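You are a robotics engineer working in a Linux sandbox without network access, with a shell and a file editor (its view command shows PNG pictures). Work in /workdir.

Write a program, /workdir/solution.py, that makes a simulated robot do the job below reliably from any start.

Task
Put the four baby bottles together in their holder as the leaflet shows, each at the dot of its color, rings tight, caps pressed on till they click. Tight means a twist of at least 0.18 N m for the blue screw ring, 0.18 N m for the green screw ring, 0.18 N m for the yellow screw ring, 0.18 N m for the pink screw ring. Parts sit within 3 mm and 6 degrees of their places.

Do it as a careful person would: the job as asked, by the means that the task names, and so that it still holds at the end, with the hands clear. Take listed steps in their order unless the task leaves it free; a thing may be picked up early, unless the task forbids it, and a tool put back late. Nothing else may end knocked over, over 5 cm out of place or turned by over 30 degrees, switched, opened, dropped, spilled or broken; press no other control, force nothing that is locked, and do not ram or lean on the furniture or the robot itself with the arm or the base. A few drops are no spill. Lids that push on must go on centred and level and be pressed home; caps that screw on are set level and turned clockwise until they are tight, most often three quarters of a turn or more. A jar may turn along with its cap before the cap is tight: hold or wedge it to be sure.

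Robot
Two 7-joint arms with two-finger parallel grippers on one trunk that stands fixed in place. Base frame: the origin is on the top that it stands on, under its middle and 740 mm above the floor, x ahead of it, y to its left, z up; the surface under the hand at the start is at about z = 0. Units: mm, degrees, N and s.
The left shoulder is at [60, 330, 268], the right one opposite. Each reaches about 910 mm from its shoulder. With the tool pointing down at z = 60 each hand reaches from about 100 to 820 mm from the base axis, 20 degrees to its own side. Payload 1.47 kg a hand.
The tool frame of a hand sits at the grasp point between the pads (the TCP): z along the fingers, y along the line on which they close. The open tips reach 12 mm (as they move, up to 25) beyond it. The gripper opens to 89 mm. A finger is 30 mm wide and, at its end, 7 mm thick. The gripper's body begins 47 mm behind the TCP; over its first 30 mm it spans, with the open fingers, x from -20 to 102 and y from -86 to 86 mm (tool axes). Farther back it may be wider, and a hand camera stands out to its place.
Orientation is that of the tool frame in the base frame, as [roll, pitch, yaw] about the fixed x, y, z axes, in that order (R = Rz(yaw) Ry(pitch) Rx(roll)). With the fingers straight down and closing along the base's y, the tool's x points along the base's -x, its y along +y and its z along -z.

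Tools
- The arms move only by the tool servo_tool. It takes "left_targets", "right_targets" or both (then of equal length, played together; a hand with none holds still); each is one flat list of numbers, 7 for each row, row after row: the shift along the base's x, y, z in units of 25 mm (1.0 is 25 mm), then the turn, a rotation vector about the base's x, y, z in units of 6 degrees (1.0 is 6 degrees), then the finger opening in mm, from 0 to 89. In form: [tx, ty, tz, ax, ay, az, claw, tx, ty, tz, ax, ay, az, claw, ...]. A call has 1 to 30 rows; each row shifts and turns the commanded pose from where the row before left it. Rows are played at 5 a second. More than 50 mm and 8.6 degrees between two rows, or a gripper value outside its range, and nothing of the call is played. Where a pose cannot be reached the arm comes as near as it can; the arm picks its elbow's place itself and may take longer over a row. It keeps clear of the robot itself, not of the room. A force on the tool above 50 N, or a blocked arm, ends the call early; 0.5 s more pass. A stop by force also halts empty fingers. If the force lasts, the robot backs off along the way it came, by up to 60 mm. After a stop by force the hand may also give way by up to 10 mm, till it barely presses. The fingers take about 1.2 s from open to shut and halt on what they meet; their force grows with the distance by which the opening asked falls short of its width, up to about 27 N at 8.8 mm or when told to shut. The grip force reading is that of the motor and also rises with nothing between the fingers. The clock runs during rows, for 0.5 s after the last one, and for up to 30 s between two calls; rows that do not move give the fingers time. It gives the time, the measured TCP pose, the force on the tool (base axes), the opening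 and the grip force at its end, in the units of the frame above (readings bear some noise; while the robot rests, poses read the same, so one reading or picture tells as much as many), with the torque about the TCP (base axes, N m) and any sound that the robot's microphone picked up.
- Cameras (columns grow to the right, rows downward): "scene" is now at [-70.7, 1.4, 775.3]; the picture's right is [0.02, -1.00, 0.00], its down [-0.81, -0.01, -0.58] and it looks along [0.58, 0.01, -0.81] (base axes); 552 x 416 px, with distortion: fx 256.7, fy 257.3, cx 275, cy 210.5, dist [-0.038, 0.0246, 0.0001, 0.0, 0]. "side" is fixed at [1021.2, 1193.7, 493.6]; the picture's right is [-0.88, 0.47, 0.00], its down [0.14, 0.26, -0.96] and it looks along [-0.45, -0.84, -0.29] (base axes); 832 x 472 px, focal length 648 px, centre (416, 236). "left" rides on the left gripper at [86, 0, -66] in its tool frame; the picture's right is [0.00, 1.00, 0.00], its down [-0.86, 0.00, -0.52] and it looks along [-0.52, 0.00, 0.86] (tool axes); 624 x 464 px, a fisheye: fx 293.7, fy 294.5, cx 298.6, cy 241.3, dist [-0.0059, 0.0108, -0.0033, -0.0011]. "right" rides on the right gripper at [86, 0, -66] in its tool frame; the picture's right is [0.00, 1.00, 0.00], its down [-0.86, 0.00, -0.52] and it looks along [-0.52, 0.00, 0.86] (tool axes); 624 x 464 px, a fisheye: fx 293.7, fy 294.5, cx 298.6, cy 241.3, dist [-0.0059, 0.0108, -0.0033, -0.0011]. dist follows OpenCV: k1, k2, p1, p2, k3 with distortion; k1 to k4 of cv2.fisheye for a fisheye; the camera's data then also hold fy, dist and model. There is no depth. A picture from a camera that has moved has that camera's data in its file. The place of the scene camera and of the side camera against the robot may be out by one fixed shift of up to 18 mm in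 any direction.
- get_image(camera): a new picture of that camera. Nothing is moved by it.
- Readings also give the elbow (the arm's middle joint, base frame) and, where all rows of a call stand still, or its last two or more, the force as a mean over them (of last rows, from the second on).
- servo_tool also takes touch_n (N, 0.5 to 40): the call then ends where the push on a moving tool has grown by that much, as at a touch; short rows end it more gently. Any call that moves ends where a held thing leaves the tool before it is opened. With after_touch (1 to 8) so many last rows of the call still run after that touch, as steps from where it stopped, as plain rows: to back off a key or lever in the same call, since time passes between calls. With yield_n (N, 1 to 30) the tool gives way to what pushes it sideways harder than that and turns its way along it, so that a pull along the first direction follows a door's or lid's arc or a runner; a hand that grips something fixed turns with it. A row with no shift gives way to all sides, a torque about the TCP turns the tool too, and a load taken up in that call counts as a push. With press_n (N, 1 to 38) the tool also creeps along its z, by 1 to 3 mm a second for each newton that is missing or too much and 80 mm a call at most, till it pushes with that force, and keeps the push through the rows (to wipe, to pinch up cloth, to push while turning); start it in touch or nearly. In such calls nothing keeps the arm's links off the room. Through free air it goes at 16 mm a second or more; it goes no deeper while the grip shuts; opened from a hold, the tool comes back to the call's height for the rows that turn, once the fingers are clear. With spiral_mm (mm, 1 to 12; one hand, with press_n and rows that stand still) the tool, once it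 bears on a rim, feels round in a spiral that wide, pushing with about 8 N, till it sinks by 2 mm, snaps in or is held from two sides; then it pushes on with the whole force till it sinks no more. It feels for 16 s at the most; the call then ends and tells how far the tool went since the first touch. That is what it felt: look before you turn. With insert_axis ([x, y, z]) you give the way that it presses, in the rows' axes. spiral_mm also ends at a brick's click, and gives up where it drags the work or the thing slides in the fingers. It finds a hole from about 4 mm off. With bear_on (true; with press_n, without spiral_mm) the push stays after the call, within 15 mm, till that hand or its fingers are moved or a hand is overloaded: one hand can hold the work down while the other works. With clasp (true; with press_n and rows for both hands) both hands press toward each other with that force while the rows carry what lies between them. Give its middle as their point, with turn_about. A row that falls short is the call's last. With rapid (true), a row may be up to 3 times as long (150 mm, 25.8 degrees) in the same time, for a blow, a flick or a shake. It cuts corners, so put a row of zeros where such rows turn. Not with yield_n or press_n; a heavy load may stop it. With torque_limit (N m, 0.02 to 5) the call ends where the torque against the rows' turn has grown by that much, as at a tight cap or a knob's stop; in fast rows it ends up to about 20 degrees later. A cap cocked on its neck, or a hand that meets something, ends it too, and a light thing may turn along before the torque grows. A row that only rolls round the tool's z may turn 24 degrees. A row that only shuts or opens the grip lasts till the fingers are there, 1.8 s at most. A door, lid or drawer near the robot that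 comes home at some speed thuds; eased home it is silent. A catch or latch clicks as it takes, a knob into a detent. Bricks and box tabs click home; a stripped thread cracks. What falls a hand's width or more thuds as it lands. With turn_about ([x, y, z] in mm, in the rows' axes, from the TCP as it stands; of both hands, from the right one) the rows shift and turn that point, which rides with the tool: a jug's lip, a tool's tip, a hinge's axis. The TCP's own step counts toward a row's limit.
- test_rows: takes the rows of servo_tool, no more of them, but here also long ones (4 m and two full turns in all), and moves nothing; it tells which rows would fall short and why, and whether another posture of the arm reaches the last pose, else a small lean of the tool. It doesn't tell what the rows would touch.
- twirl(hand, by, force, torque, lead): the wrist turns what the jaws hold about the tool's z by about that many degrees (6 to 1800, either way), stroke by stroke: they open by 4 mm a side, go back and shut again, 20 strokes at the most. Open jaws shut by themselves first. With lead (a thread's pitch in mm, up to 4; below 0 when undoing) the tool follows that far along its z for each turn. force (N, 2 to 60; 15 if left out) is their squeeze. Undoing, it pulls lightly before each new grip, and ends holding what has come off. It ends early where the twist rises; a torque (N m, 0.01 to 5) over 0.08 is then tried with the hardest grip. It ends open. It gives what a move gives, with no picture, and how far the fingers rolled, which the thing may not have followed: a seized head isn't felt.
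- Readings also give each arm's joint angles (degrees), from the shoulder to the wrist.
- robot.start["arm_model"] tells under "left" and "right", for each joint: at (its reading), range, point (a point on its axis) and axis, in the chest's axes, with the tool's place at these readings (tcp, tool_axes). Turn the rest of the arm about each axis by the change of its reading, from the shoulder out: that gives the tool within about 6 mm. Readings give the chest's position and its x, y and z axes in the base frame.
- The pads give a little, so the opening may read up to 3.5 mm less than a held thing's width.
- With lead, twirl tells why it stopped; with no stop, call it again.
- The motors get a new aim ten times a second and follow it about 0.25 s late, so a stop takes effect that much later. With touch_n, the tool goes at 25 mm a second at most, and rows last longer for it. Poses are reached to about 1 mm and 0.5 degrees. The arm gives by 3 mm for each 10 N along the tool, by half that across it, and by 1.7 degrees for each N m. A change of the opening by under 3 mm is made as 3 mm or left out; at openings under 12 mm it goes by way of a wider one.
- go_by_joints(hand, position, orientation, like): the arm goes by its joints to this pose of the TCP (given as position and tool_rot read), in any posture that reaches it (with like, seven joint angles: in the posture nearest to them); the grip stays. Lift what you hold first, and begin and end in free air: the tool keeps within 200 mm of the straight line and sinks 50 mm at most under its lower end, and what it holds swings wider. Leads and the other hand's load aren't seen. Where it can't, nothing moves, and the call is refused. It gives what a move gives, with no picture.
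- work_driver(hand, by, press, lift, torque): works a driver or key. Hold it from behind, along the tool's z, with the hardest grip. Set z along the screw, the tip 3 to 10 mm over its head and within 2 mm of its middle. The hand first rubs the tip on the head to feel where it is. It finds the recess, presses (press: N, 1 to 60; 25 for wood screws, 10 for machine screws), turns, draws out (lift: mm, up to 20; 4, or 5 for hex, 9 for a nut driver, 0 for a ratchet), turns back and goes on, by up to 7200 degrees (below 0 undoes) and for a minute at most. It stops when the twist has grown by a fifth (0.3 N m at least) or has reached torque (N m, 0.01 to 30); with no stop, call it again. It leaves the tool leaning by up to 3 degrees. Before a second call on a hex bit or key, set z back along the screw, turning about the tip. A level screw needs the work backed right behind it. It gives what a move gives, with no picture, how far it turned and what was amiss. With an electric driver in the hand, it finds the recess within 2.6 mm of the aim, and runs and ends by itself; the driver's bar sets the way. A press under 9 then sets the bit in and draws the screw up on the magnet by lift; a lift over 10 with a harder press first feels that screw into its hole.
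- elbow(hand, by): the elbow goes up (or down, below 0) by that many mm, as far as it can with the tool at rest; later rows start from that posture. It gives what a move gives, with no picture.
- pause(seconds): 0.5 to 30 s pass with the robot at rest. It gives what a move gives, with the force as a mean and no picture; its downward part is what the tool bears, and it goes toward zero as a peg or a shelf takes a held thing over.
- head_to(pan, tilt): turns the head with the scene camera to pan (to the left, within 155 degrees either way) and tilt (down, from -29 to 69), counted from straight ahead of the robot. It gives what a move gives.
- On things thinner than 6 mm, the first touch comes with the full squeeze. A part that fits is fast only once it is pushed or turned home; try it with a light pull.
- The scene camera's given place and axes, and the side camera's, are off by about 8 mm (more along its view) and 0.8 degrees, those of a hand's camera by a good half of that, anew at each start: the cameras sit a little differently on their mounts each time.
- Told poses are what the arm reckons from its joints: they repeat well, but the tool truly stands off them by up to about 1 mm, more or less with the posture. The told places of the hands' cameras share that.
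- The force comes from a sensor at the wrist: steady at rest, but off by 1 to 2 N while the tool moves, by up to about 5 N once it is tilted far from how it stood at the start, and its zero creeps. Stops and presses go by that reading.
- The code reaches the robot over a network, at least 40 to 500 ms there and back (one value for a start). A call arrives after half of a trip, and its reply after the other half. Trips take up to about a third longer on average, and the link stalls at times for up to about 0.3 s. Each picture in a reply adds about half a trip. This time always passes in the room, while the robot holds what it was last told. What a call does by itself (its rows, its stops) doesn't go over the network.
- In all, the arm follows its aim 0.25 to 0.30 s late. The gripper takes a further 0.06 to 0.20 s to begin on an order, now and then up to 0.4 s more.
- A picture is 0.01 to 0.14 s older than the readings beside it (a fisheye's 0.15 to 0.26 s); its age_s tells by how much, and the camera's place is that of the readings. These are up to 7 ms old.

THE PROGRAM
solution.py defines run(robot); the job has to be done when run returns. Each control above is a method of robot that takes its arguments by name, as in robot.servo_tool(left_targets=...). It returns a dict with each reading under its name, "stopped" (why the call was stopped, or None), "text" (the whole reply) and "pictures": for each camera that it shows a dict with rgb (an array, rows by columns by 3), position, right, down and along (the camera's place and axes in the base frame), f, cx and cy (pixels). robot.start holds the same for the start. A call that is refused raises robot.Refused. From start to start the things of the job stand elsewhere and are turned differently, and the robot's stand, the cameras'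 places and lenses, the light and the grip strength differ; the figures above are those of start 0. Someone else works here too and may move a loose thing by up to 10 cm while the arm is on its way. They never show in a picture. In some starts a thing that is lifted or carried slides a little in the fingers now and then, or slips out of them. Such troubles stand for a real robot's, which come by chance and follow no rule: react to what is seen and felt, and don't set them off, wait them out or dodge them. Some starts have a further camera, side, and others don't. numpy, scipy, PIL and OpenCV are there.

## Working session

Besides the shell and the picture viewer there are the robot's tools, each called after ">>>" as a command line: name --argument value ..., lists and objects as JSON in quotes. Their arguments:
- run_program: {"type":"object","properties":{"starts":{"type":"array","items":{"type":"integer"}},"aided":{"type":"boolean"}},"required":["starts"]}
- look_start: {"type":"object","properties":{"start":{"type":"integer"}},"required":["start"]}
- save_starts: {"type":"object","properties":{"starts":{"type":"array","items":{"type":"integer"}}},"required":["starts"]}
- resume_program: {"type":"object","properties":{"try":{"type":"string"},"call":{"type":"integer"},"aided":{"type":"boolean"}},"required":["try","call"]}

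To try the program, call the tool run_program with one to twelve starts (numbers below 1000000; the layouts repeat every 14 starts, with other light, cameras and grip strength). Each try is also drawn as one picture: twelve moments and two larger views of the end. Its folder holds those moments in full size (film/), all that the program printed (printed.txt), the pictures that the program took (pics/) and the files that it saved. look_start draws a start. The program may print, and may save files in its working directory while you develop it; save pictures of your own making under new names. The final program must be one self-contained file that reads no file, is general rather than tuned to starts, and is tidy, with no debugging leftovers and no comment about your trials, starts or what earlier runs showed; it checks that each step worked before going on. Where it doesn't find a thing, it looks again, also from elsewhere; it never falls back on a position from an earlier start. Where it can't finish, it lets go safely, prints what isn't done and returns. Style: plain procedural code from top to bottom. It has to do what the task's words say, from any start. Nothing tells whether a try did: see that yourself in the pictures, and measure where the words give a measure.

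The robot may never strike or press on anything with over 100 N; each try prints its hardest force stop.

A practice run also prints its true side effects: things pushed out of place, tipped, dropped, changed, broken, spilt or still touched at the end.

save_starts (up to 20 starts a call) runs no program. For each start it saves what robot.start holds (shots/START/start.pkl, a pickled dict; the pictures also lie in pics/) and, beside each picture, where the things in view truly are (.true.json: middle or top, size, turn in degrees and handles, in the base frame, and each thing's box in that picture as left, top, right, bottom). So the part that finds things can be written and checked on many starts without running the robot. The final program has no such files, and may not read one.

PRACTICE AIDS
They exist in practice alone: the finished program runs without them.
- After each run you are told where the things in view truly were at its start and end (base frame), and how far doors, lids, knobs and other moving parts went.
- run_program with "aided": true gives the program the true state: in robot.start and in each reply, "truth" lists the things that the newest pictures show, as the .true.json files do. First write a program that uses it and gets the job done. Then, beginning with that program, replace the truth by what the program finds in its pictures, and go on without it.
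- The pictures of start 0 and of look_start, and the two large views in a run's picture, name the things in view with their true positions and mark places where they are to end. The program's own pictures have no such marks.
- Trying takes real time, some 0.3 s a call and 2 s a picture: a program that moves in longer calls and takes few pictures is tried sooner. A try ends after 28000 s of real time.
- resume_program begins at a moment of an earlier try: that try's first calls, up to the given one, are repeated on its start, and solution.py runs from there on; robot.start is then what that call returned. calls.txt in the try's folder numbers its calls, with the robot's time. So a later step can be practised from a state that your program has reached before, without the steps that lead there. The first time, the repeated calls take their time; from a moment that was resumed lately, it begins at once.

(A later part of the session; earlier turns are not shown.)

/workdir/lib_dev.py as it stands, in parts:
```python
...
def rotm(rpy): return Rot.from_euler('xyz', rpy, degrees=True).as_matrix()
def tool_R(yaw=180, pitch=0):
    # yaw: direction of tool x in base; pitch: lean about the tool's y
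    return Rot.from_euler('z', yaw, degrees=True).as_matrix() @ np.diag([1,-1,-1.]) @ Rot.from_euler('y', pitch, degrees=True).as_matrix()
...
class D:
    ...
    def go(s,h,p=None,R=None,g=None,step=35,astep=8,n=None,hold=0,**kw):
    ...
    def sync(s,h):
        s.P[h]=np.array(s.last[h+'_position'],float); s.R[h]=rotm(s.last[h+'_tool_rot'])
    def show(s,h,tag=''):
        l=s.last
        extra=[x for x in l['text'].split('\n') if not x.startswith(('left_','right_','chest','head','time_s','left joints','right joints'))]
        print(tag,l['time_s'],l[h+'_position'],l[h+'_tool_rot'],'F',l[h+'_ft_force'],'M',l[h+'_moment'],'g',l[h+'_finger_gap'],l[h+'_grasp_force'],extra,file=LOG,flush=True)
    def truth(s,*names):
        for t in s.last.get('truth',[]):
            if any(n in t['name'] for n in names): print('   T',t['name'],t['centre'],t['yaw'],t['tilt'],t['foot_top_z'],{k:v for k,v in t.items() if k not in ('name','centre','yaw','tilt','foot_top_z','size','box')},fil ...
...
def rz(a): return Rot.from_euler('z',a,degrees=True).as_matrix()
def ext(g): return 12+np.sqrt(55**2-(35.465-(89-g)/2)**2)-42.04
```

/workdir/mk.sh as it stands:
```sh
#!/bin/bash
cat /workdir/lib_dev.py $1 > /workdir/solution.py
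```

```bash
cd /workdir; cat runs/011_start3/log.txt | cut -c1-250 | sed 's/ {}//' | awk '/^   T/{printf "%s", substr($0,10); next}{printf "\n%s", $0}'
```

```text
a 123.0 [446.9, -128.7, 140.2] [179.8, -0.1, -139.9] F [0.6, 0.3, 0.1] M [-0.05, 0.1, 0.01] g 62.4 0.0 [] screw ring [447.0, -129.0, 115.0] -50.0 0 [106.0, 124.0]
regrip 132.8 [447.6, -130.5, 141.9] [179.9, 0.3, 59.9] F [-0.4, 1.0, 2.2] M [-0.06, 0.06, 0.0] g 47.1 27.5 []
turn0 134.2 [447.7, -130.8, 141.6] [-179.9, 0.4, 30.1] F [-3.0, 3.0, 9.8] M [0.14, 0.2, 0.04] g 47.1 26.9 [] baby bottle [448.0, -130.0, 60.0] 84.0 0 [10.0, 110.0] screw ring [448.0, -130.0, 115.0] -80.0 0 [106.0, 125.0]
turn1 135.7 [447.8, -130.6, 141.2] [180.0, -0.1, 0.1] F [-2.7, 2.2, 8.9] M [0.08, 0.14, 0.04] g 47.1 26.8 [] baby bottle [448.0, -130.0, 60.0] 84.0 1 [10.0, 111.0] screw ring [448.0, -130.0, 115.0] -110.0 1 [105.0, 124.0]
turn2 137.2 [448.5, -130.9, 141.3] [179.8, 0.1, -29.9] F [-1.6, 1.6, 8.4] M [0.0, 0.08, 0.04] g 47.1 27.1 [] baby bottle [448.0, -130.0, 61.0] 84.0 1 [10.0, 111.0] screw ring [449.0, -131.0, 115.0] -140.0 1 [105.0, 125.0]
turn3 138.7 [448.0, -131.1, 141.0] [179.8, -0.3, -60.0] F [-1.3, 2.0, 10.1] M [0.01, 0.17, 0.03] g 47.1 27.3 [] baby bottle [448.0, -130.0, 61.0] 84.0 1 [10.0, 111.0] screw ring [448.0, -132.0, 114.0] -170.0 1 [104.0, 124.0]
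turn4 140.3 [447.6, -131.2, 140.8] [179.9, 0.0, -90.0] F [-1.9, 1.8, 9.4] M [0.04, 0.35, 0.04] g 47.1 27.6 [] baby bottle [447.0, -131.0, 61.0] 83.0 1 [10.0, 111.0] screw ring [447.0, -132.0, 114.0] 160.0 1 [104.0, 124.0]
turn5 141.8 [448.1, -130.1, 139.8] [179.8, 0.0, -119.9] F [-1.5, 3.0, 9.1] M [0.05, 0.23, 0.04] g 47.1 27.4 [] baby bottle [448.0, -130.0, 60.0] 83.0 1 [10.0, 111.0] screw ring [448.0, -131.0, 113.0] 130.0 1 [104.0, 123.0]
ease 142.9 [448.1, -130.2, 139.8] [179.8, 0.1, -120.0] F [-0.4, 1.2, 3.7] M [-0.02, 0.15, 0.03] g 47.1 27.4 []
open 144.6 [448.0, -130.1, 139.7] [179.8, 0.1, -120.0] F [0.3, 0.3, 0.1] M [-0.05, 0.06, 0.01] g 60.3 0.1 []
regrip 153.8 [447.4, -129.9, 139.5] [-179.8, 0.3, 59.8] F [0.3, 0.1, -0.1] M [-0.02, 0.05, 0.0] g 47.1 26.8 []
turn0 155.3 [448.1, -131.5, 139.1] [-179.6, 0.1, 30.1] F [-9.4, 11.3, 34.1] M [0.71, 0.54, 0.04] g 47.1 27.0 [] baby bottle [448.0, -130.0, 60.0] 82.0 1 [10.0, 111.0] screw ring [448.0, -131.0, 113.0] 100.0 1 [103.0, 123.0]
turn1 156.8 [449.0, -131.7, 139.0] [-179.5, -0.1, 0.1] F [-9.4, 11.8, 35.6] M [0.84, 0.41, 0.05] g 47.1 27.5 [] baby bottle [448.0, -131.0, 61.0] 83.0 2 [10.0, 112.0] screw ring [449.0, -131.0, 113.0] 70.0 2 [103.0, 123.0]
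turn2 158.3 [449.7, -132.8, 138.9] [-179.8, -0.4, -30.0] F [-7.3, 10.4, 36.5] M [0.63, 0.42, 0.03] g 47.1 27.0 [] baby bottle [448.0, -131.0, 61.0] 83.0 2 [9.0, 113.0] screw ring [450.0, -133.0, 113.0] 40.0 2 [103.0, 124.0]
turn3 159.8 [449.0, -133.6, 138.6] [-180.0, -0.3, -60.0] F [-7.9, 9.7, 36.6] M [0.38, 0.68, 0.04] g 47.1 26.5 [] baby bottle [448.0, -132.0, 61.0] 82.0 3 [9.0, 113.0] screw ring [449.0, -134.0, 113.0] 10.0 3 [102.0, 124.0]
turn4 161.3 [448.1, -133.6, 138.4] [179.8, -0.3, -90.1] F [-9.3, 11.5, 37.9] M [0.42, 0.99, 0.06] g 47.1 27.5 [] baby bottle [448.0, -132.0, 61.0] 82.0 3 [10.0, 112.0] screw ring [448.0, -134.0, 112.0] -20.0 2 [102.0, 123.0]
turn5 162.8 [448.1, -131.6, 137.7] [179.6, 0.2, -119.9] F [-9.2, 13.7, 37.8] M [0.64, 0.89, 0.05] g 47.1 27.5 [] baby bottle [448.0, -131.0, 61.0] 81.0 1 [10.0, 111.0] screw ring [448.0, -132.0, 112.0] -50.0 1 [102.0, 122.0]
ease 163.9 [447.7, -130.9, 137.1] [-180.0, 0.0, -119.9] F [-4.1, 7.3, 19.4] M [0.27, 0.52, 0.02] g 47.1 27.7 []
open 165.6 [447.7, -130.7, 137.1] [179.9, 0.1, -119.9] F [0.7, -0.1, 0.1] M [-0.01, 0.11, 0.01] g 60.3 0.2 []
regrip 174.8 [447.4, -129.9, 138.9] [-179.3, 0.0, 59.7] F [0.3, 0.1, 0.5] M [-0.01, 0.08, 0.0] g 47.1 27.5 []
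turn0 176.2 [448.6, -131.3, 138.3] [-179.1, -0.1, 29.6] F [-6.3, 7.5, 24.4] M [0.16, 0.11, 0.03] g 47.1 28.8 [] baby bottle [448.0, -130.0, 60.0] 79.0 1 [10.0, 111.0] screw ring [448.0, -131.0, 111.0] -80.0 1 [101.0, 121.0]
turn1 177.8 [449.3, -132.0, 137.1] [-179.3, -0.3, 0.0] F [-8.5, 11.6, 36.1] M [0.68, 0.41, 0.04] g 47.1 27.3 [] baby bottle [448.0, -131.0, 61.0] 78.0 2 [10.0, 112.0] screw ring [449.0, -132.0, 111.0] -110.0 1 [101.0, 121.0]
turn2 179.3 [449.8, -132.8, 136.8] [-179.5, -0.3, -30.0] F [-7.6, 10.3, 35.3] M [0.38, 0.51, 0.05] g 47.1 27.2 [] baby bottle [448.0, -131.0, 61.0] 78.0 2 [9.0, 112.0] screw ring [450.0, -132.0, 111.0] -140.0 2 [101.0, 121.0]
turn3 180.8 [449.0, -134.1, 137.0] [-179.7, -0.5, -60.3] F [-8.8, 10.5, 36.9] M [0.33, 0.65, 0.05] g 47.1 27.1 [] baby bottle [448.0, -131.0, 61.0] 77.0 3 [9.0, 113.0] screw ring [449.0, -134.0, 111.0] -171.0 3 [100.0, 122.0]
turn4 182.3 [447.7, -133.6, 136.3] [-179.8, -0.5, -89.9] F [-9.6, 11.5, 37.6] M [0.37, 0.9, 0.11] g 47.1 27.6 [] baby bottle [448.0, -131.0, 61.0] 76.0 2 [10.0, 112.0] screw ring [448.0, -133.0, 111.0] 160.0 2 [100.0, 121.0]
turn5 184.0 [448.0, -131.2, 135.5] [-179.9, -0.2, -120.0] F [-10.2, 13.6, 37.3] M [0.66, 0.95, 0.12] g 47.1 28.2 [] baby bottle [448.0, -130.0, 60.0] 75.0 1 [10.0, 111.0] screw ring [448.0, -131.0, 110.0] 130.0 1 [100.0, 119.0]
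ease 185.1 [447.5, -130.5, 135.3] [-179.7, -0.1, -120.0] F [-3.7, 6.7, 18.8] M [0.29, 0.52, 0.02] g 47.1 27.6 []
open 186.8 [447.4, -130.1, 135.2] [-179.7, -0.1, -120.0] F [0.3, 0.1, 0.2] M [-0.03, 0.06, 0.02] g 60.3 0.1 []le holder [457.0, -2.0, 16.0] 89.0 0 [0.0, 32.0]
```

```bash
cd /workdir; cat > e7.py <<'EOF'
def run(robot):
    d=D(robot); rec=[]
    d.go('right',[450,-330,330],tool_R(90)); d.go('left',[450,100,330],tool_R(270)); d.go('left',[450,300,300],tool_R(0)); d.go('right',[450,-330,300],tool_R(0))
    for h,pts in (('left',[[560,100],[560,-120],[330,600]]),('right',[[560,-100],[540,110],[290,-420]])):
        for p in pts:
            d.go(h,p+[250],g=0); d.go(h,p+[40],hold=2); d.sync(h); d.go(h,p+[27],hold=3,step=10); d.sync(h)
            base=d.P[h].copy(); rec.append((h,np.zeros(3),base,d.last))
            for off in ([0,0,-7],[0,0,-12],[1.5,0,-12],[-1.5,0,-12],[0,1.5,-12],[0,-1.5,-12],[0,0,-16],[0,0,-7],[0,0,0]):
                d.go(h,base+off,hold=4,step=3); rec.append((h,np.array(off),base,d.last)); d.show(h,str(off))
            d.go(h,p+[250])
        d.go(h,[400,400 if h=='left' else -400,300])
    pickle.dump((robot.start['arm_model'],rec),open('comp.pkl','wb'))
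EOF
./mk.sh e7.py
```

```text
(no output)
```

>>> run_program --starts '[3]'

```text
start 3: the program ran to its end; ended at 174 s after 84 calls; force stops 1, the hardest at 51 N; side effects: none; picture: runs/012_start3/film.png
truly, at the start (base frame, mm): bottle holder middle [456.0, -1.0, 16.0], turned 89.0 degrees; blue baby bottle middle [463.0, -282.0, 60.0], turned 89.0 degrees; vent tube middle [554.0, -391.0, 52.0], turned 89.0 degrees; rubber nipple middle [546.0, 226.0, 28.0], turned 90.0 degrees; green baby bottle middle [378.0, -329.0, 60.0], turned 89.0 degrees; vent tube middle [554.0, -335.0, 52.0], turned 89.0 degrees; rubber nipple middle [546.0, 310.0, 28.0], turned 90.0 degrees; yellow baby bottle middle [379.0, -237.0, 60.0], turned 89.0 degrees; vent tube middle [555.0, -279.0, 52.0], turned 89.0 degrees; rubber nipple middle [546.0, 394.0, 28.0], turned 90.0 degrees; pink baby bottle middle [462.0, -374.0, 60.0], turned 89.0 degrees; vent tube middle [555.0, -223.0, 52.0], turned 89.0 degrees; rubber nipple middle [546.0, 478.0, 28.0], turned 90.0 degrees; blue screw ring middle [462.0, 394.0, 19.0], turned 90.0 degrees; blue bottle cap middle [376.0, 310.0, 33.0], turned 90.0 degrees; green screw ring middle [462.0, 226.0, 19.0], turned 90.0 degrees
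truly, at the end (base frame, mm): bottle holder middle [456.0, -1.0, 16.0], turned 89.0 degrees; blue baby bottle middle [463.0, -282.0, 60.0], turned 89.0 degrees; vent tube middle [554.0, -391.0, 52.0], turned 89.0 degrees; rubber nipple middle [546.0, 226.0, 28.0], turned 90.0 degrees; green baby bottle middle [378.0, -329.0, 60.0], turned 89.0 degrees; vent tube middle [554.0, -335.0, 52.0], turned 89.0 degrees; rubber nipple middle [546.0, 310.0, 28.0], turned 90.0 degrees; yellow baby bottle middle [379.0, -237.0, 60.0], turned 89.0 degrees; vent tube middle [555.0, -279.0, 52.0], turned 89.0 degrees; rubber nipple middle [546.0, 394.0, 28.0], turned 90.0 degrees; pink baby bottle middle [462.0, -374.0, 60.0], turned 89.0 degrees; vent tube middle [555.0, -223.0, 52.0], turned 89.0 degrees; rubber nipple middle [546.0, 478.0, 28.0], turned 90.0 degrees; blue screw ring middle [462.0, 394.0, 19.0], turned 90.0 degrees; blue bottle cap middle [376.0, 310.0, 33.0], turned 90.0 degrees; green screw ring middle [462.0, 226.0, 19.0], turned 90.0 degrees
```

```bash
cd /workdir; head -9 runs/012_start3/log.txt | cut -c1-200; cat >> lib_dev.py <<'EOF'
def chain(m,q):
    pts=np.array(m['point'],float); ax=np.array(m['axis'],float); ax/=np.linalg.norm(ax,axis=1)[:,None]; tcp=np.array(m['tcp'],float); T=np.array(m['tool_axes'],float)
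    for j in range(7):
        Rj=Rot.from_rotvec(np.radians(q[j]-m['at'][j])*ax[j]).as_matrix()
        pts[j+1:]=(pts[j+1:]-pts[j])@Rj.T+pts[j]; ax[j+1:]=ax[j+1:]@Rj.T; tcp=Rj@(tcp-pts[j])+pts[j]; T=T@Rj.T
    return pts,ax,tcp,T
def jac(m,q):
    pts,ax,tcp,T=chain(m,q); return np.vstack([np.cross(ax,(tcp-pts)/1000).T,ax.T])
EOF
python3 - <<'EOF'
from lib_dev import *
from scipy.optimize import nnls
np.set_printoptions(precision=2,suppress=True,linewidth=150)
M,rec=pickle.load(open('runs/012_start3/comp.pkl','rb'))
A=[];b=[]
for h,off,base,l in rec:
    if not off.any(): 
        if (np.abs(np.array(l[h+'_position'])-base)<1e-6).all(): w0=np.r_[l[h+'_ft_force'],l[h+'_moment']]; R0=rotm(l[h+'_tool_rot'])
        continue
    if l['stopped']: print('stop'); continue
    J=jac(M[h],l[h+'_joint angles']); w=np.r_[l[h+'_ft_force'],l[h+'_moment']]-w0
    dx=np.r_[(np.array(l[h+'_position'])-base-off)/1000,Rot.from_matrix(rotm(l[h+'_tool_rot'])@R0.T).as_rotvec()]
    W=np.array([1000]*3+[100]*3)
    A.append(J*(J.T@w)*W[:,None]); b.append(dx*W)
k,_=nnls(np.vstack(A),np.concatenate(b)); print(k*1000, 1/(k+1e-9))
r=(np.vstack(A)@k-np.concatenate(b)).reshape(-1,6); print(r.std(0)); print(np.c_[np.array(b)[:,:3],r[:,:3]][::4])
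for h,off,base,l in rec[::10]:
    J=jac(M[h],l[h+'_joint angles']); print(h,base,((J*k)@J.T)[:3,2]*1000, np.diag((J*k)@J.T)[:2]*1000)
EOF
```

```text
[0, 0, -7] 20.5 [560.1, 99.7, 24.4] [179.9, 0.0, 0.1] F [-4.4, 2.1, 8.1] M [0.04, 0.11, -0.01] g 0.0 22.8 []
[0, 0, -12] 22.4 [560.3, 99.6, 24.4] [179.9, 0.0, 0.1] F [-10.0, 4.1, 18.5] M [0.12, 0.2, 0.0] g 0.0 22.4 []
[1.5, 0, -12] 24.1 [561.1, 99.3, 24.2] [179.9, 0.0, 0.1] F [-9.8, 3.7, 18.1] M [0.13, 0.24, 0.02] g 0.0 23.0 []
[-1.5, 0, -12] 25.8 [561.0, 99.3, 24.2] [179.7, -0.2, 0.1] F [-2.5, 2.4, 14.5] M [0.03, 0.32, -0.02] g 0.0 23.1 []
[0, 1.5, -12] 27.5 [561.0, 99.3, 24.2] [179.7, -0.1, 0.0] F [-6.0, 2.0, 16.0] M [-0.01, 0.3, 0.04] g 0.0 23.3 []
[0, -1.5, -12] 29.2 [561.1, 99.2, 24.2] [180.0, 0.0, 0.1] F [-8.2, 5.5, 17.3] M [0.09, 0.25, -0.04] g 0.0 23.1 []
[0, 0, -16] 31.1 [561.1, 99.3, 24.2] [179.8, 0.0, 0.1] F [-11.4, 4.7, 24.5] M [0.12, 0.34, 0.03] g 0.0 23.0 []
[0, 0, -7] 33.2 [561.1, 99.2, 24.2] [179.8, -0.1, 0.1] F [-1.5, 0.7, 6.8] M [0.0, 0.16, 0.02] g 0.0 22.2 []
[0, 0, 0] 35.3 [560.0, 100.2, 26.3] [179.9, -0.1, 0.0] F [0.2, 0.1, 0.0] M [-0.02, 0.03, 0.0] g 0.0 22.7 []
stop
[ 0.    2.22  3.3   0.    0.29  6.38 40.62] [1.00e+09 4.51e+02 3.03e+02 1.00e+09 3.47e+03 1.57e+02 2.46e+01]
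[0.74 0.57 3.63 0.46 0.52 0.27]
[[ 0.4  -0.1   4.3   0.34  0.18 -0.78]
 [ 1.3  -2.    9.1   1.21  0.9  -1.01]
 [ 0.5  -0.8   3.6   0.24  0.61 -0.48]
 [ 1.8  -3.1   8.5   2.21  0.58  1.92]
 [ 0.1  -0.4   5.    0.83 -0.   -3.89]
 [ 0.2  -1.8  10.    2.12  0.67 -7.63]
 [ 0.2   0.1   9.1   1.04  0.39 -1.3 ]
 [ 0.9   2.1   8.8   0.65  0.45 -0.89]
 [ 0.3   0.5   8.7   1.27  0.54  0.01]
 [ 1.5   2.8   8.6   0.44  0.89  1.51]
 [ 0.7  -0.1   9.6   0.09  0.51 -7.98]
 [ 0.7   1.3   9.6   0.32 -0.66 -7.86]]
left [559.7  99.8  27.1] [ 0.41 -0.07  0.68] [0.69 0.97]
left [ 559.7 -119.8   27.7] [ 0.44 -0.23  1.04] [0.87 0.77]
left [330.  600.8  26.4] [ 0.28 -0.04  0.15] [0.78 0.22]
right [ 560.5 -100.7   26.8] [0.35 0.22 0.7 ] [0.58 1.1 ]
right [539.8 109.3  27.3] [0.26 0.4  0.97] [0.75 0.97]
right [ 290.  -420.5   26.7] [ 0.25 -0.01  0.16] [0.53 0.09]
```

```bash
cd /workdir; grep -n "stop" runs/012_start3/log.txt | cut -c1-300; python3 - <<'EOF'
from lib_dev import *
from scipy.optimize import nnls
np.set_printoptions(precision=2,suppress=True,linewidth=150)
M,rec=pickle.load(open('runs/012_start3/comp.pkl','rb'))
A=[];b=[];skip=False;info=[]
for i,(h,off,base,l) in enumerate(rec):
    if i%10==0:
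        w0=np.r_[l[h+'_ft_force'],l[h+'_moment']]; R0=rotm(l[h+'_tool_rot']); skip=False; continue
    if l['stopped']: skip=True
    if skip or not off.any(): continue
    J=jac(M[h],l[h+'_joint angles']); w=np.r_[l[h+'_ft_force'],l[h+'_moment']]-w0
    dx=np.r_[(np.array(l[h+'_position'])-base-off)/1000,Rot.from_matrix(rotm(l[h+'_tool_rot'])@R0.T).as_rotvec()]
    W=np.array([1000]*3+[30]*3)
    E=np.zeros((6,3)); E[2,0]=w[2]; E[:2,1]=w[:2]; E[3:,2]=w[3:]
    A.append(np.c_[J*(J.T@w),E]*W[:,None]); b.append(dx*W); info.append(np.r_[base[:2],w[:3]])
k,_=nnls(np.vstack(A),np.concatenate(b)); print(k*1000)
r=(np.vstack(A)@k-np.concatenate(b)).reshape(-1,6); print(r.std(0)); print(np.c_[np.array(info),np.array(b)[:,:3],r[:,:3]][1::3])
for h,off,base,l in rec[::10]:
    J=jac(M[h],l[h+'_joint angles']); C=((J*k[:7])@J.T)[:3,:3]*1000+np.diag([k[8],k[8],k[7]])*1000; print(h,base,C[2],np.diag(C)[:2])
EOF
```

```text
25:[0, 0, -16] 84.1 [329.8, 600.5, 24.4] [179.8, 0.0, 0.1] F [-2.4, -1.3, 6.0] M [-0.08, 0.09, 0.02] g 0.0 22.9 ['stops so far: 1, the hardest at 51 N', 'stopped in row 4 (left hand): the force on the tool passed its limit at 51 N (the readings are from after the stop); the commanded pose is now the
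26:[0, 0, -7] 86.0 [329.8, 600.5, 24.4] [179.9, 0.1, 0.1] F [-9.0, -5.3, 22.9] M [-0.16, 0.16, 0.01] g 0.0 22.6 ['stops so far: 1, the hardest at 51 N']
27:[0, 0, 0] 88.1 [330.2, 600.7, 25.5] [179.9, -0.1, 0.1] F [0.5, 0.3, 0.0] M [-0.05, 0.08, 0.02] g 0.0 22.8 ['stops so far: 1, the hardest at 51 N']
28:[0, 0, -7] 102.4 [560.7, -100.6, 24.0] [179.6, 0.1, 0.0] F [-4.3, -2.0, 7.9] M [-0.03, 0.17, 0.04] g 0.0 22.1 ['stops so far: 1, the hardest at 51 N']
29:[0, 0, -12] 104.3 [560.7, -100.6, 23.9] [179.6, 0.2, 0.0] F [-9.4, -4.7, 18.2] M [-0.06, 0.34, 0.04] g 0.0 22.0 ['stops so far: 1, the hardest at 51 N']
30:[1.5, 0, -12] 106.0 [561.4, -100.0, 23.6] [179.6, 0.2, 0.1] F [-10.3, -4.6, 18.3] M [-0.07, 0.3, 0.06] g 0.0 22.4 ['stops so far: 1, the hardest at 51 N']
31:[-1.5, 0, -12] 107.7 [561.4, -100.1, 23.7] [179.6, 0.1, 0.1] F [-5.4, -3.5, 15.9] M [-0.05, 0.25, 0.02] g 0.0 21.9 ['stops so far: 1, the hardest at 51 N']
32:[0, 1.5, -12] 109.3 [561.4, -100.0, 23.6] [179.5, 0.2, 0.1] F [-8.0, -5.5, 17.3] M [-0.05, 0.22, 0.05] g 0.0 21.7 ['stops so far: 1, the hardest at 51 N']
33:[0, -1.5, -12] 111.0 [561.4, -100.1, 23.6] [179.9, 0.2, 0.2] F [-7.1, -2.0, 16.0] M [0.0, 0.22, -0.06] g 0.0 22.4 ['stops so far: 1, the hardest at 51 N']
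34:[0, 0, -16] 112.9 [561.4, -100.0, 23.6] [179.7, 0.2, 0.2] F [-11.9, -6.4, 24.7] M [-0.08, 0.3, 0.01] g 0.0 22.2 ['stops so far: 1, the hardest at 51 N']
35:[0, 0, -7] 115.0 [561.4, -100.0, 23.7] [179.8, 0.2, 0.2] F [-2.5, -1.8, 7.0] M [0.0, 0.12, 0.02] g 0.0 22.4 ['stops so far: 1, the hardest at 51 N']
36:[0, 0, 0] 117.1 [560.5, -100.3, 27.0] [179.7, 0.2, 0.1] F [-0.2, -0.2, -0.3] M [0.02, -0.03, 0.0] g 0.0 22.3 ['stops so far: 1, the hardest at 51 N']
37:[0, 0, -7] 127.4 [540.1, 109.8, 24.0] [179.7, 0.2, 0.2] F [-1.6, -1.8, 4.8] M [0.02, 0.06, 0.03] g 0.0 21.8 ['stops so far: 1, the hardest at 51 N']
38:[0, 0, -12] 129.3 [540.1, 109.8, 24.0] [179.7, 0.2, 0.2] F [-4.7, -5.8, 12.9] M [-0.05, 0.19, 0.05] g 0.0 21.9 ['stops so far: 1, the hardest at 51 N']
39:[1.5, 0, -12] 131.0 [541.3, 110.7, 23.9] [179.7, 0.3, 0.2] F [-6.7, -5.9, 14.3] M [-0.1, 0.17, 0.04] g 0.0 21.6 ['stops so far: 1, the hardest at 51 N']
40:[-1.5, 0, -12] 132.7 [541.2, 110.6, 23.9] [180.0, 0.1, 0.2] F [-1.0, -2.6, 11.8] M [-0.01, 0.16, 0.07] g 0.0 22.2 ['stops so far: 1, the hardest at 51 N']
41:[0, 1.5, -12] 134.4 [541.3, 110.7, 23.9] [179.7, 0.2, 0.2] F [-4.0, -6.9, 13.7] M [-0.09, 0.18, 0.09] g 0.0 21.9 ['stops so far: 1, the hardest at 51 N']
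42:[0, -1.5, -12] 136.1 [541.3, 110.6, 23.9] [180.0, 0.2, 0.2] F [-2.2, -1.9, 11.9] M [-0.01, 0.17, 0.03] g 0.0 21.9 ['stops so far: 1, the hardest at 51 N']
43:[0, 0, -16] 138.0 [541.3, 110.7, 23.9] [179.9, 0.2, 0.2] F [-4.9, -6.0, 17.5] M [-0.09, 0.28, 0.06] g 0.0 22.4 ['stops so far: 1, the hardest at 51 N']
44:[0, 0, -7] 140.1 [541.2, 110.6, 24.0] [179.9, 0.0, 0.1] F [1.0, 0.3, 4.4] M [0.04, 0.0, 0.02] g 0.0 22.1 ['stops so far: 1, the hardest at 51 N']
45:[0, 0, 0] 142.2 [539.9, 109.9, 26.9] [179.7, 0.2, 0.1] F [-0.3, -0.4, -0.3] M [0.06, -0.04, 0.0] g 0.0 21.7 ['stops so far: 1, the hardest at 51 N']
46:[0, 0, -7] 154.6 [290.7, -420.6, 24.3] [179.8, 0.2, 0.1] F [-5.5, 1.5, 13.3] M [0.08, 0.11, 0.01] g 0.0 22.1 ['stops so far: 1, the hardest at 51 N']
47:[0, 0, -12] 156.5 [290.7, -420.6, 24.3] [179.8, 0.2, 0.1] F [-11.7, 4.4, 30.3] M [0.15, 0.18, 0.01] g 0.0 21.9 ['stops so far: 1, the hardest at 51 N']
48:[1.5, 0, -12] 158.2 [290.7, -420.6, 24.3] [179.8, 0.3, 0.1] F [-14.2, 3.7, 31.6] M [0.12, 0.17, 0.02] g 0.0 21.9 ['stops so far: 1, the hardest at 51 N']
49:[-1.5, 0, -12] 159.9 [290.7, -420.6, 24.3] [179.8, 0.2, 0.1] F [-9.3, 5.4, 29.0] M [0.14, 0.21, -0.02] g 0.0 22.5 ['stops so far: 1, the hardest at 51 N']
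50:[0, 1.5, -12] 161.6 [290.7, -420.5, 24.3] [179.6, 0.2, 0.1] F [-12.6, -1.4, 29.5] M [0.02, 0.22, 0.06] g 0.0 21.8 ['stops so far: 1, the hardest at 51 N']
51:[0, -1.5, -12] 163.3 [290.7, -420.7, 24.3] [-180.0, 0.2, 0.1] F [-11.2, 7.2, 30.6] M [0.2, 0.19, -0.05] g 0.0 21.9 ['stops so far: 1, the hardest at 51 N']
52:[0, 0, -16] 165.2 [290.7, -420.7, 24.2] [179.9, 0.3, 0.1] F [-16.4, 7.5, 43.9] M [0.21, 0.26, -0.01] g 0.0 21.7 ['stops so far: 1, the hardest at 51 N']
53:[0, 0, -7] 167.3 [290.7, -420.7, 24.3] [179.8, 0.2, 0.1] F [-5.6, 1.7, 13.7] M [0.08, 0.09, 0.02] g 0.0 22.0 ['stops so far: 1, the hardest at 51 N']
54:[0, 0, 0] 169.4 [290.6, -420.4, 27.5] [179.7, 0.1, 0.1] F [-0.2, -0.3, 0.1] M [0.05, -0.04, 0.0] g 0.0 22.3 ['stops so far: 1, the hardest at 51 N']
[ 0.12  1.04  0.93  0.77 15.61  3.64  0.    0.28  0.02 19.45]
[0.42 0.46 0.39 0.06 0.06 0.11]
[[ 559.7    99.8   -10.2     4.2    18.8     0.6    -0.2     9.3    -0.03   -0.14   -0.08]
 [ 559.7    99.8    -6.2     2.1    16.3     1.3    -2.      9.1     0.25    0.76   -0.15]
 [ 559.7    99.8    -1.7     0.8     7.1     1.4    -0.6     4.1    -0.29    0.02    0.09]
 [ 559.7  -119.8    -6.7     5.3    14.      0.4    -1.8     8.5     0.33    0.92    0.73]
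 [ 559.7  -119.8    -3.5     5.2    13.1     1.9    -0.3     8.5     0.34    0.3     0.75]
 [ 330.    600.8    -5.7    -4.     16.8     0.1    -0.4     5.      0.04    0.25    0.21]
 [ 330.    600.8    -8.9    -7.4    32.1     1.6    -0.3    10.     -0.6     0.14    0.27]
 [ 560.5  -100.7    -4.2    -2.1     7.9     0.2     0.1     4.2    -0.08   -0.04   -0.38]
 [ 560.5  -100.7    -5.3    -3.6    15.9     2.4     0.6     8.9    -0.5    -0.22   -0.06]
 [ 560.5  -100.7   -11.8    -6.5    24.7     0.9     0.7    12.8     0.48   -0.46   -0.16]
 [ 539.8   109.3    -4.5    -5.6    12.9     0.3     0.5     8.7     0.84    0.02   -0.44]
 [ 539.8   109.3    -3.8    -6.7    13.7     1.5    -0.1     8.6     0.55   -0.06    0.27]
 [ 539.8   109.3     1.2     0.5     4.4     1.4     1.3     3.7     0.33   -0.16    0.47]
 [ 290.   -420.5   -14.1     4.     31.5    -0.8    -0.1     9.6     0.33    0.31   -0.18]
 [ 290.   -420.5   -11.1     7.5    30.5     0.7     1.3     9.6    -0.43   -0.93   -0.17]]
left [559.7  99.8  27.1] [ 0.29 -0.13  0.69] [0.47 0.54]
left [ 559.7 -119.8   27.7] [ 0.26 -0.23  0.89] [0.55 0.68]
left [330.  600.8  26.4] [0.15 0.1  0.39] [0.4 0.4]
right [ 560.5 -100.7   26.8] [0.3  0.14 0.71] [0.48 0.52]
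right [539.8 109.3  27.3] [0.25 0.24 0.85] [0.62 0.58]
right [ 290.  -420.5   26.7] [ 0.22 -0.06  0.41] [0.47 0.12]
```

```bash
cd /workdir; cat >> lib_dev.py <<'EOF'
def give(d,h):
    P=np.array(d.last[h+'_position'])/1000; S=np.array([60,330 if h=='left' else -330,268])/1000; E=np.array(d.last[h+'_elbow'])/1000
    a,b=P-S,P-E
    lat=-1.04*a[:2]*a[2]-0.77*b[:2]*b[2]+0.068*a[:2]/np.linalg.norm(a[:2])
    return np.r_[lat,0.30+1.04*a[:2]@a[:2]+0.77*b[:2]@b[:2]]
def push(d,h,F,tag='push'):
    # d.P is the commanded pose; d.load is the force already commanded
    for i in range(6):
        f=d.last[h+'_ft_force'][2]
        if abs(f-F)<max(1.5,0.05*F): break
        g=give(d,h); dF=F-f
        d.go(h,d.P[h]-np.r_[g[:2]*(F-d.load),g[2]*dF],step=3,hold=2); d.load=F; d.show(h,f'{tag}{F}')
def relax(d,h,up=0):
    f=d.last[h+'_ft_force'][2]; g=give(d,h)
    d.go(h,d.P[h]+np.r_[g[:2]*d.load,g[2]*f+up],step=5,hold=1); d.load=0; d.show(h,'relax')
def fine(d,h,p,R=None,**kw):
    d.sync(h); d.go(h,p,R,hold=1,**kw); d.sync(h)
EOF
cat > e8.py <<'EOF'
def run(robot):
    d=D(robot); d.load=0; h='right'; W=[446.7,-130]
    d.go(h,W+[155],g=0,hold=6); fine(d,h,W+[150]); d.go(h,W+[140],touch_n=3); d.show(h,'touch')
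    for f in (10,20,35): push(d,h,f); d.truth('blue baby')
    relax(d,h,10); d.go(h,W+[200],g=89); d.go(h,[420,-330,260])
    h='left'
    N=[546,226]
    d.go(h,[500,200,200],tool_R(0),g=45); d.go(h,N+[100]); fine(d,h,N+[50]); fine(d,h,N+[14+ext(27)]); d.go(h,g=18); d.show(h,'nip18')
    d.go(h,N+[170]); d.go(h,W+[170],hold=1); fine(d,h,W+[155])
    d.go(h,W+[125],touch_n=3); d.show(h,'down')
    for f in (8,16): push(d,h,f); d.truth('nipple')
    relax(d,h)
    d.go(h,g=45);d.go(h,W+[200]); d.go(h,hold=1); d.truth('blue baby','nipple')
    G=[462,394]
    d.go(h,G+[170],g=70); fine(d,h,G+[60]); fine(d,h,G+[11.5+ext(52)]); d.go(h,g=0); d.show(h,'ring')
    d.go(h,G+[185]); d.go(h,W+[185],tool_R(60),hold=1); fine(d,h,W+[160],tool_R(60))
    d.go(h,W+[110],touch_n=4); d.show(h,'down'); d.truth('blue screw')
    push(d,h,6)
    d.go(h,d.P[h]-[0,0,1],tool_R(-30)); d.go(h,d.P[h]-[0,0,1],tool_R(-120));d.show(h,'first'); d.truth('blue baby','blue screw')
    z=d.last[h+'_position'][2]+9.5
    for k in range(5):
        relax(d,h); d.go(h,g=58); d.sync(h); d.go(h,W+[z+1],tool_R(-30),astep=23); d.go(h,R=tool_R(60),astep=23); fine(d,h,W+[z+1.5],tool_R(60)); d.go(h,g=0); d.show(h,'regrip')
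        push(d,h,10 if k<2 else 40)
        for i in range(6):
            d.go(h,d.P[h]-[0,0,0.33],rz(-30)@d.R[h],n=5,torque_limit=0.5); d.show(h,f'turn{i}'); d.truth('blue baby','blue screw')
            if d.last['stopped']: return
        z=d.last[h+'_position'][2]
EOF
sed -i 's/d.go(h,W+\[z+1\],tool_R(-30),astep=23)/d.go(h,W+[z+1]); d.go(h,R=rz(90)@d.R[h],astep=8)/; s/d.go(h,R=tool_R(60),astep=23)/d.go(h,R=tool_R(60))/' e8.py; ./mk.sh e8.py
```

```text
(no output)
```

>>> resume_program --try "runs/007_start3" --call 42 --aided true

```text
start 3: the program ran to its end; ended at 274 s after 111 calls; force stops 0; side effects: baby ring blue is still touched; picture: runs/013_start3/film.png
truly, at the start (base frame, mm): bottle holder middle [456.0, -1.0, 16.0], turned 89.0 degrees; blue baby bottle middle [463.0, -282.0, 60.0], turned 89.0 degrees; vent tube middle [554.0, -391.0, 52.0], turned 89.0 degrees; rubber nipple middle [546.0, 226.0, 28.0], turned 90.0 degrees; green baby bottle middle [378.0, -329.0, 60.0], turned 89.0 degrees; vent tube middle [554.0, -335.0, 52.0], turned 89.0 degrees; rubber nipple middle [546.0, 310.0, 28.0], turned 90.0 degrees; yellow baby bottle middle [379.0, -237.0, 60.0], turned 89.0 degrees; vent tube middle [555.0, -279.0, 52.0], turned 89.0 degrees; rubber nipple middle [546.0, 394.0, 28.0], turned 90.0 degrees; pink baby bottle middle [462.0, -374.0, 60.0], turned 89.0 degrees; vent tube middle [555.0, -223.0, 52.0], turned 89.0 degrees; rubber nipple middle [546.0, 478.0, 28.0], turned 90.0 degrees; blue screw ring middle [462.0, 394.0, 19.0], turned 90.0 degrees; blue bottle cap middle [376.0, 310.0, 33.0], turned 90.0 degrees; green screw ring middle [462.0, 226.0, 19.0], turned 90.0 degrees
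truly, at the end (base frame, mm): bottle holder middle [456.0, -3.0, 16.0], turned 88.0 degrees; blue baby bottle middle [445.0, -131.0, 60.0], turned 101.0 degrees; vent tube middle [553.0, -392.0, 52.0], turned 89.0 degrees; rubber nipple middle [445.0, -130.0, 131.0], turned 97.0 degrees; green baby bottle middle [377.0, -330.0, 60.0], turned 89.0 degrees; vent tube middle [553.0, -336.0, 52.0], turned 89.0 degrees; rubber nipple middle [546.0, 310.0, 28.0], turned 90.0 degrees; yellow baby bottle middle [378.0, -238.0, 60.0], turned 89.0 degrees; vent tube middle [554.0, -280.0, 52.0], turned 89.0 degrees; rubber nipple middle [546.0, 394.0, 28.0], turned 90.0 degrees; pink baby bottle middle [461.0, -375.0, 60.0], turned 89.0 degrees; vent tube middle [445.0, -131.0, 79.0], turned 99.0 degrees; rubber nipple middle [546.0, 478.0, 28.0], turned 90.0 degrees; blue screw ring middle [445.0, -130.0, 109.0], turned 151.0 degrees; blue bottle cap middle [376.0, 310.0, 33.0], turned 90.0 degrees; green screw ring middle [462.0, 226.0, 19.0], turned 90.0 degrees
```

```bash
cd /workdir; cat > lg.sh <<'EOF'
#!/bin/bash
cat $1/log.txt | grep -v "nipple \[546" | sed 's/ {}//; s/\["stopped in row[^:]*://; s/; the commanded pose.*//; s/ \[\]$//; s/\.0\([], ]\)/\1/g; s/, /,/g' | cut -c1-220| awk '/^   T/{printf " |%s", substr($0,10); next}{printf "\n%s", $0}'
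EOF
chmod +x lg.sh; ./lg.sh runs/013_start3
```

```text
touch 70.6 [447.5,-129.3,144.6] [179.9,0.3,0.1] F [-0.2,-0.4,0.3] M [0.02,-0.02,0.01] g 0 22.9  the force on the tool changed by as much as was asked
push10 72.2 [447.2,-129.5,144.5] [-179.9,-0.1,0.1] F [1.3,0.5,8.6] M [0.02,0.03,0.02] g 0 22.3 | baby bottle [446,-130,60] 90 0 [10,110]
push20 73.9 [447.1,-129.5,143.3] [-179.7,-0.6,0.1] F [0.6,0.8,18.1] M [-0.01,0.05,0] g 0 21.9
push20 75.2 [446.7,-129.6,141.9] [-179.7,-0.5,0.1] F [0.2,0.5,18] M [-0.01,0.05,0] g 0 22.0
push20 76.5 [447.4,-129.6,141.8] [-179.7,-0.4,0.1] F [-1.3,0.1,20.6] M [-0.01,0.16,0] g 0 21.8 | baby bottle [446,-130,60] 90 0 [10,110]
push35 78.4 [447.2,-129.8,141.7] [-179.3,-0.8,0.2] F [-1.2,0.7,32.5] M [0.01,0.33,0] g 0 22.7
push35 79.7 [447.4,-129.8,141.7] [-179.3,-0.8,0.2] F [-1.7,0.4,34.4] M [0.04,0.36,-0.01] g 0 21.9 | baby bottle [447,-130,60] 90 0 [10,110]
relax 82 [447.7,-129.8,149.8] [179.9,0.3,0.1] F [-0.1,-0.2,-0.4] M [0.03,-0.02,0] g 0 22.9
nip18 93.9 [545.9,225.7,38.9] [179.8,-0.2,0.1] F [0.6,0.3,0.5] M [-0.05,0.08,0.01] g 19.5 3.2
down 100.9 [447,-130.1,146.2] [179.9,0,0.1] F [0.4,0.3,0.2] M [-0.07,0.06,0.01] g 19.5 4.1  the force on the tool changed by as much as was asked
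push8 102.6 [447.1,-129.9,145.5] [179.4,-0.2,0] F [0.1,-0.3,7.1] M [-0.1,0.07,0] g 20.4 6.5 |er nipple [447,-129,136] 90 2 [117,154]
push16 105.1 [446.3,-129.3,140.4] [179.8,-0.3,0] F [0.4,-0.6,9.3] M [0.08,0.01,-0.02] g 27.6 27.3
push16 106.6 [446.4,-130.1,140.2] [179.9,-0.3,0] F [-2,0.3,17.9] M [0.31,0.17,0.05] g 27.6 28.0
push16 107.9 [446.4,-130.1,140.2] [179.9,-0.3,0] F [-1.5,0.4,15.4] M [0.24,0.11,0.05] g 27.6 28.3 |er nipple [447,-130,131] 90 0 [113,149]
relax 109.4 [447.1,-129.5,141.1] [180,0,0] F [0.2,0.1,-0.1] M [-0.02,0.04,0.01] g 27.6 27.3 | baby bottle [447,-130,60] 90 0 [10,110] |er nipple [447,-130,131] 90 0 [113,149]
ring 121.9 [462.5,393.2,34.3] [-180,0,0] F [0.4,0.3,0.6] M [-0.06,0.06,0.01] g 51.9 27.1
down 130.8 [447.1,-130.2,131.7] [-179.8,-0.1,60.1] F [0.6,-0.1,0.7] M [-0.04,0.06,0.01] g 51.9 27.1  the force on the tool changed by as much as was asked | screw ring [447,-130,117] 150 0 [107,126]
push6 132.3 [447,-130.1,131.5] [-180,-0.1,60.1] F [0.1,0.6,5.6] M [0,0.06,0] g 51.9 26.7
first 138.5 [446.9,-130.1,129.7] [-179.8,-0.3,-120.1] F [0.2,0.4,7] M [0.15,0.17,0.03] g 51.9 27.5 | baby bottle [447,-130,60] 88 0 [10,110] | screw ring [447,-130,115] -30 0 [105,124]
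relax 139.8 [447,-129.7,130.2] [-180,-0.3,-120.1] F [0.6,-0.1,-0.6] M [-0.02,0.09,0.02] g 51.9 27.3
regrip 151.1 [446.7,-130.1,141.1] [-179.9,-0.1,59.8] F [0.1,0.5,2.5] M [-0.02,0.05,0.01] g 45.6 27.5
push10 152.8 [446.3,-129.5,140.9] [179.8,0.1,59.8] F [0.4,-0.3,8.6] M [0.02,0.09,0.01] g 45.6 27.7
turn0 154.5 [446,-129.8,140.5] [179.7,-0.2,30.2] F [-0.2,0.1,10] M [0.11,0.19,0.02] g 45.6 27.5 | baby bottle [446,-130,60] 87 0 [10,110] | screw ring [446,-130,114] -60 0 [105,124]
turn1 156.2 [445.8,-130,140.2] [179.9,-0.3,0.3] F [0.6,-0.3,9.8] M [-0.04,0.2,0.03] g 45.6 27.8 | baby bottle [446,-130,60] 87 0 [10,110] | screw ring [446,-130,114] -90 0 [105,123]
turn2 157.9 [445.9,-129.8,139.8] [-180,-0.4,-29.7] F [0.4,0,9.7] M [-0.11,0.19,0.01] g 45.6 27.0 | baby bottle [446,-130,60] 86 0 [10,110] | screw ring [446,-130,114] -120 0 [104,123]
turn3 159.6 [445.7,-129.7,139.4] [-179.9,-0.5,-60] F [0.6,-0.5,9.2] M [-0.05,0.21,0.02] g 45.6 27.4 | baby bottle [446,-130,60] 86 0 [10,110] | screw ring [446,-130,113] -150 0 [104,123]
turn4 161.3 [445.7,-130.3,139.1] [-179.7,-0.2,-89.9] F [0,0,10.4] M [-0.02,0.14,0.01] g 45.6 27.3 | baby bottle [446,-130,60] 85 0 [10,110] | screw ring [445,-130,113] -180 0 [104,122]
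turn5 163 [445.4,-129.6,138.8] [-179.5,-0.4,-119.9] F [0.5,0.2,11.6] M [-0.01,0.3,0.04] g 45.6 27.5 | baby bottle [446,-130,60] 84 0 [10,110] | screw ring [446,-129,113] 150 1 [103,122]
relax 164.3 [445.5,-129.7,140.5] [-179.9,0,-120.2] F [0.4,0,-0.1] M [-0.02,0.06,0] g 45.6 27.5
regrip 175.9 [446.8,-130.9,139.7] [-179.9,0.1,59.8] F [0.4,-0.2,0.3] M [0.01,0.07,0] g 45.6 27.5
push10 177.6 [446.2,-130.2,139.9] [179.7,0.1,59.8] F [0.3,-0.4,9.1] M [-0.02,0.16,0.01] g 45.6 27.5
turn0 179.2 [445.7,-130,139.5] [179.7,-0.3,29.9] F [0,0,10.4] M [0.02,0.21,0.02] g 45.6 27.2 | baby bottle [447,-129,60] 84 0 [10,110] | screw ring [447,-129,112] 120 0 [103,122]
turn1 181 [446.4,-129.6,138.7] [179.9,-0.2,-0.1] F [-0.5,1.9,10.7] M [0.2,0.05,0.03] g 45.6 27.6 | baby bottle [447,-130,60] 83 0 [10,110] | screw ring [448,-130,112] 90 0 [103,121]
turn2 182.8 [446.6,-129.4,138.4] [179.9,-0.3,-30] F [-1.4,2.2,11.2] M [0.13,0.11,0.05] g 45.6 27.4 | baby bottle [447,-130,60] 83 0 [10,110] | screw ring [448,-130,112] 60 0 [102,121]
turn3 184.5 [446.7,-129.8,138.4] [-179.8,-0.4,-59.8] F [-0.5,2,10.8] M [0,0.1,0.03] g 45.6 27.4 | baby bottle [447,-130,60] 83 0 [10,110] | screw ring [447,-131,111] 30 0 [102,121]
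turn4 186.2 [447,-129.7,138.1] [-179.9,-0.4,-90.2] F [0.3,1.3,10.8] M [-0.11,0.13,0.04] g 45.6 27.3 | baby bottle [447,-131,60] 82 0 [10,110] | screw ring [447,-131,111] 0 1 [102,121]
turn5 187.9 [446.7,-129.4,137.7] [-179.7,-0.3,-119.9] F [0.9,1.1,10.3] M [-0.06,0.21,0.03] g 45.6 27.7 | baby bottle [447,-130,60] 82 1 [10,110] | screw ring [446,-131,111] -30 1 [101,121]
relax 189.2 [446.2,-129.9,138] [180,0,-120] F [0.6,-0.2,1.1] M [-0.05,0.05,0.01] g 45.6 28.0
regrip 200.9 [446.7,-129.6,140.3] [-179.9,0,60] F [0.7,0.4,0] M [-0.09,0.09,0.01] g 45.6 27.0
push40 204.4 [445.9,-129,136.9] [178.5,0.8,59.9] F [-0.1,0.4,36.3] M [0.27,0.4,0.01] g 45.6 28.1
push40 205.7 [446,-129.3,136.8] [178.6,0.7,59.9] F [-1.1,1.9,40.7] M [0.38,0.49,0.01] g 45.6 28.1
turn0 207.3 [446,-129.1,136.4] [178.4,-0.2,29.9] F [-0.3,1.7,40.1] M [0.44,0.56,0.04] g 45.6 28.5 | baby bottle [446,-130,60] 81 1 [9,110] | screw ring [446,-129,110] -60 1 [101,120]
turn1 209 [446.4,-128.9,135.9] [178.9,-1.1,-0.2] F [-0.6,1,40.3] M [0.54,0.35,0.04] g 45.6 27.5 | baby bottle [447,-130,60] 81 1 [9,110] | screw ring [446,-129,110] -90 1 [100,119]
turn2 210.7 [446.6,-129.9,135.5] [179.5,-1.7,-30] F [-0.7,1.5,40.1] M [0.36,0.27,0.04] g 45.6 27.9 | baby bottle [447,-130,60] 81 0 [10,110] | screw ring [447,-130,109] -120 0 [100,119]
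turn3 212.4 [446.2,-129.8,135.2] [-180,-2.2,-60] F [-0.2,0.4,40.1] M [0.18,0.38,0.05] g 45.6 27.5 | baby bottle [447,-130,60] 80 0 [9,110] | screw ring [446,-130,109] -150 0 [100,119]
turn4 214.1 [445.8,-130.1,134.9] [-179.4,-1.7,-90.3] F [-1.3,1.2,42.1] M [0.19,0.64,0.02] g 45.6 28.3 | baby bottle [446,-130,60] 80 1 [9,110] | screw ring [446,-130,109] 180 1 [99,118]
turn5 215.8 [445.7,-130.2,134.5] [-179.2,-0.5,-120] F [-0.7,2.1,42.8] M [0.32,0.68,0.04] g 45.6 27.1 | baby bottle [446,-130,60] 80 1 [9,110] | screw ring [446,-130,109] 150 1 [99,118]
relax 218.3 [446,-130.3,135.4] [179.8,0.1,-120.1] F [0.2,-0.3,0.5] M [-0.1,-0.08,0.02] g 45.6 27.1
regrip 229.9 [446.3,-130.2,136.1] [179.7,-0.1,59.9] F [0.1,0.1,0.3] M [-0.05,0.01,0.01] g 45.6 27.6
push40 233.4 [445.9,-129.5,135.1] [178.5,0.6,59.8] F [-1,1.4,38.8] M [0.31,0.44,0.02] g 45.6 27.5
turn0 235.1 [445.2,-130,134.9] [178.8,-0.2,30.6] F [-2,0.5,41] M [0.59,0.6,0.31] g 45.6 27.6 | baby bottle [446,-130,60] 68 0 [10,110] | screw ring [446,-130,109] 121 0 [99,118]
turn1 236.8 [445.1,-129.9,134.8] [179.2,-1.2,0.5] F [-2.8,1.3,40.8] M [0.63,0.33,0.34] g 45.6 28.2 | baby bottle [446,-130,60] 38 0 [10,110] | screw ring [446,-130,109] 91 0 [99,118]
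turn2 238.6 [445.3,-129.6,134.6] [179.6,-1.8,-29.3] F [-2.6,3.2,41.6] M [0.56,0.34,0.37] g 45.6 27.7 | baby bottle [447,-130,60] 9 0 [10,110] | screw ring [447,-130,109] 61 0 [99,118]
turn3 240.3 [446.5,-128.8,134.5] [-180,-1.9,-59.2] F [-2.4,5.9,43.4] M [0.22,0.5,0.34] g 45.6 27.5 | baby bottle [447,-130,60] -21 0 [10,110] | screw ring [447,-130,109] 31 0 [99,118]
turn4 242 [446.4,-128.9,134.6] [-179.6,-1.8,-89.2] F [0,4.3,43.2] M [0.15,0.91,0.39] g 45.6 28.0 | baby bottle [447,-130,60] -51 0 [10,110] | screw ring [447,-130,109] 1 0 [99,118]
turn5 243.7 [446.7,-129.2,134.5] [-179.4,-0.7,-119.1] F [0.3,3.9,44.8] M [0.49,0.96,0.34] g 45.6 28.1 | baby bottle [447,-130,60] -80 0 [10,110] | screw ring [446,-130,109] -29 0 [99,118]
relax 247 [445.4,-131,136.9] [179.9,0,-120] F [1.2,1.6,0.4] M [0.12,-0.03,0.02] g 45.6 27.5
regrip 259.4 [446.8,-129.6,135.5] [-180,-0.2,59.8] F [0.4,-0.3,0.4] M [0.01,0.06,0.01] g 45.6 27.7
push40 262.9 [446.4,-128.9,134.9] [179,0.8,59.8] F [-0.8,1.9,39.4] M [0.35,0.58,0] g 45.6 27.8
turn0 265.8 [445.9,-129.1,134.9] [178.8,0.1,30.4] F [0,-0.2,40.1] M [0.58,0.59,0.3] g 45.6 27.9 | baby bottle [445,-130,60] -110 0 [10,110] | screw ring [445,-130,109] -60 0 [99,118]
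turn1 267.5 [445.7,-130.1,134.8] [179.1,-0.9,0.4] F [-1.6,0.1,40.1] M [0.57,0.47,0.27] g 45.6 27.7 | baby bottle [445,-130,60] -140 0 [10,110] | screw ring [445,-130,109] -89 0 [99,118]
turn2 269.2 [445.6,-130.5,134.4] [179.6,-1.4,-29.5] F [-1.7,0.4,41.1] M [0.34,0.38,0.28] g 45.6 27.4 | baby bottle [445,-130,60] -170 0 [10,110] | screw ring [445,-130,109] -119 0 [99,118]
turn3 270.9 [445.6,-131.5,134.5] [179.9,-1.9,-59.6] F [-0.9,-0.4,40.7] M [0.01,0.61,0.3] g 45.6 27.9 | baby bottle [445,-131,60] 160 0 [10,110] | screw ring [445,-131,109] -149 0 [99,118]
turn4 272.6 [444.8,-130.7,134.5] [-179.4,-1.7,-89.6] F [-1.2,1.1,45.7] M [0.23,1.1,0.11] g 45.6 28.2 | baby bottle [445,-130,60] 130 1 [10,110] | screw ring [445,-130,109] -180 1 [99,118]
turn5 274.3 [444.2,-131.1,134.4] [-179.3,-0.6,-119.6] F [-1.3,1.5,43.4] M [0.57,0.7,0.2] g 45.6 27.4 | baby bottle [445,-130,60] 101 0 [10,110] | screw ring [445,-130,109] 151 0 [99,118]
```

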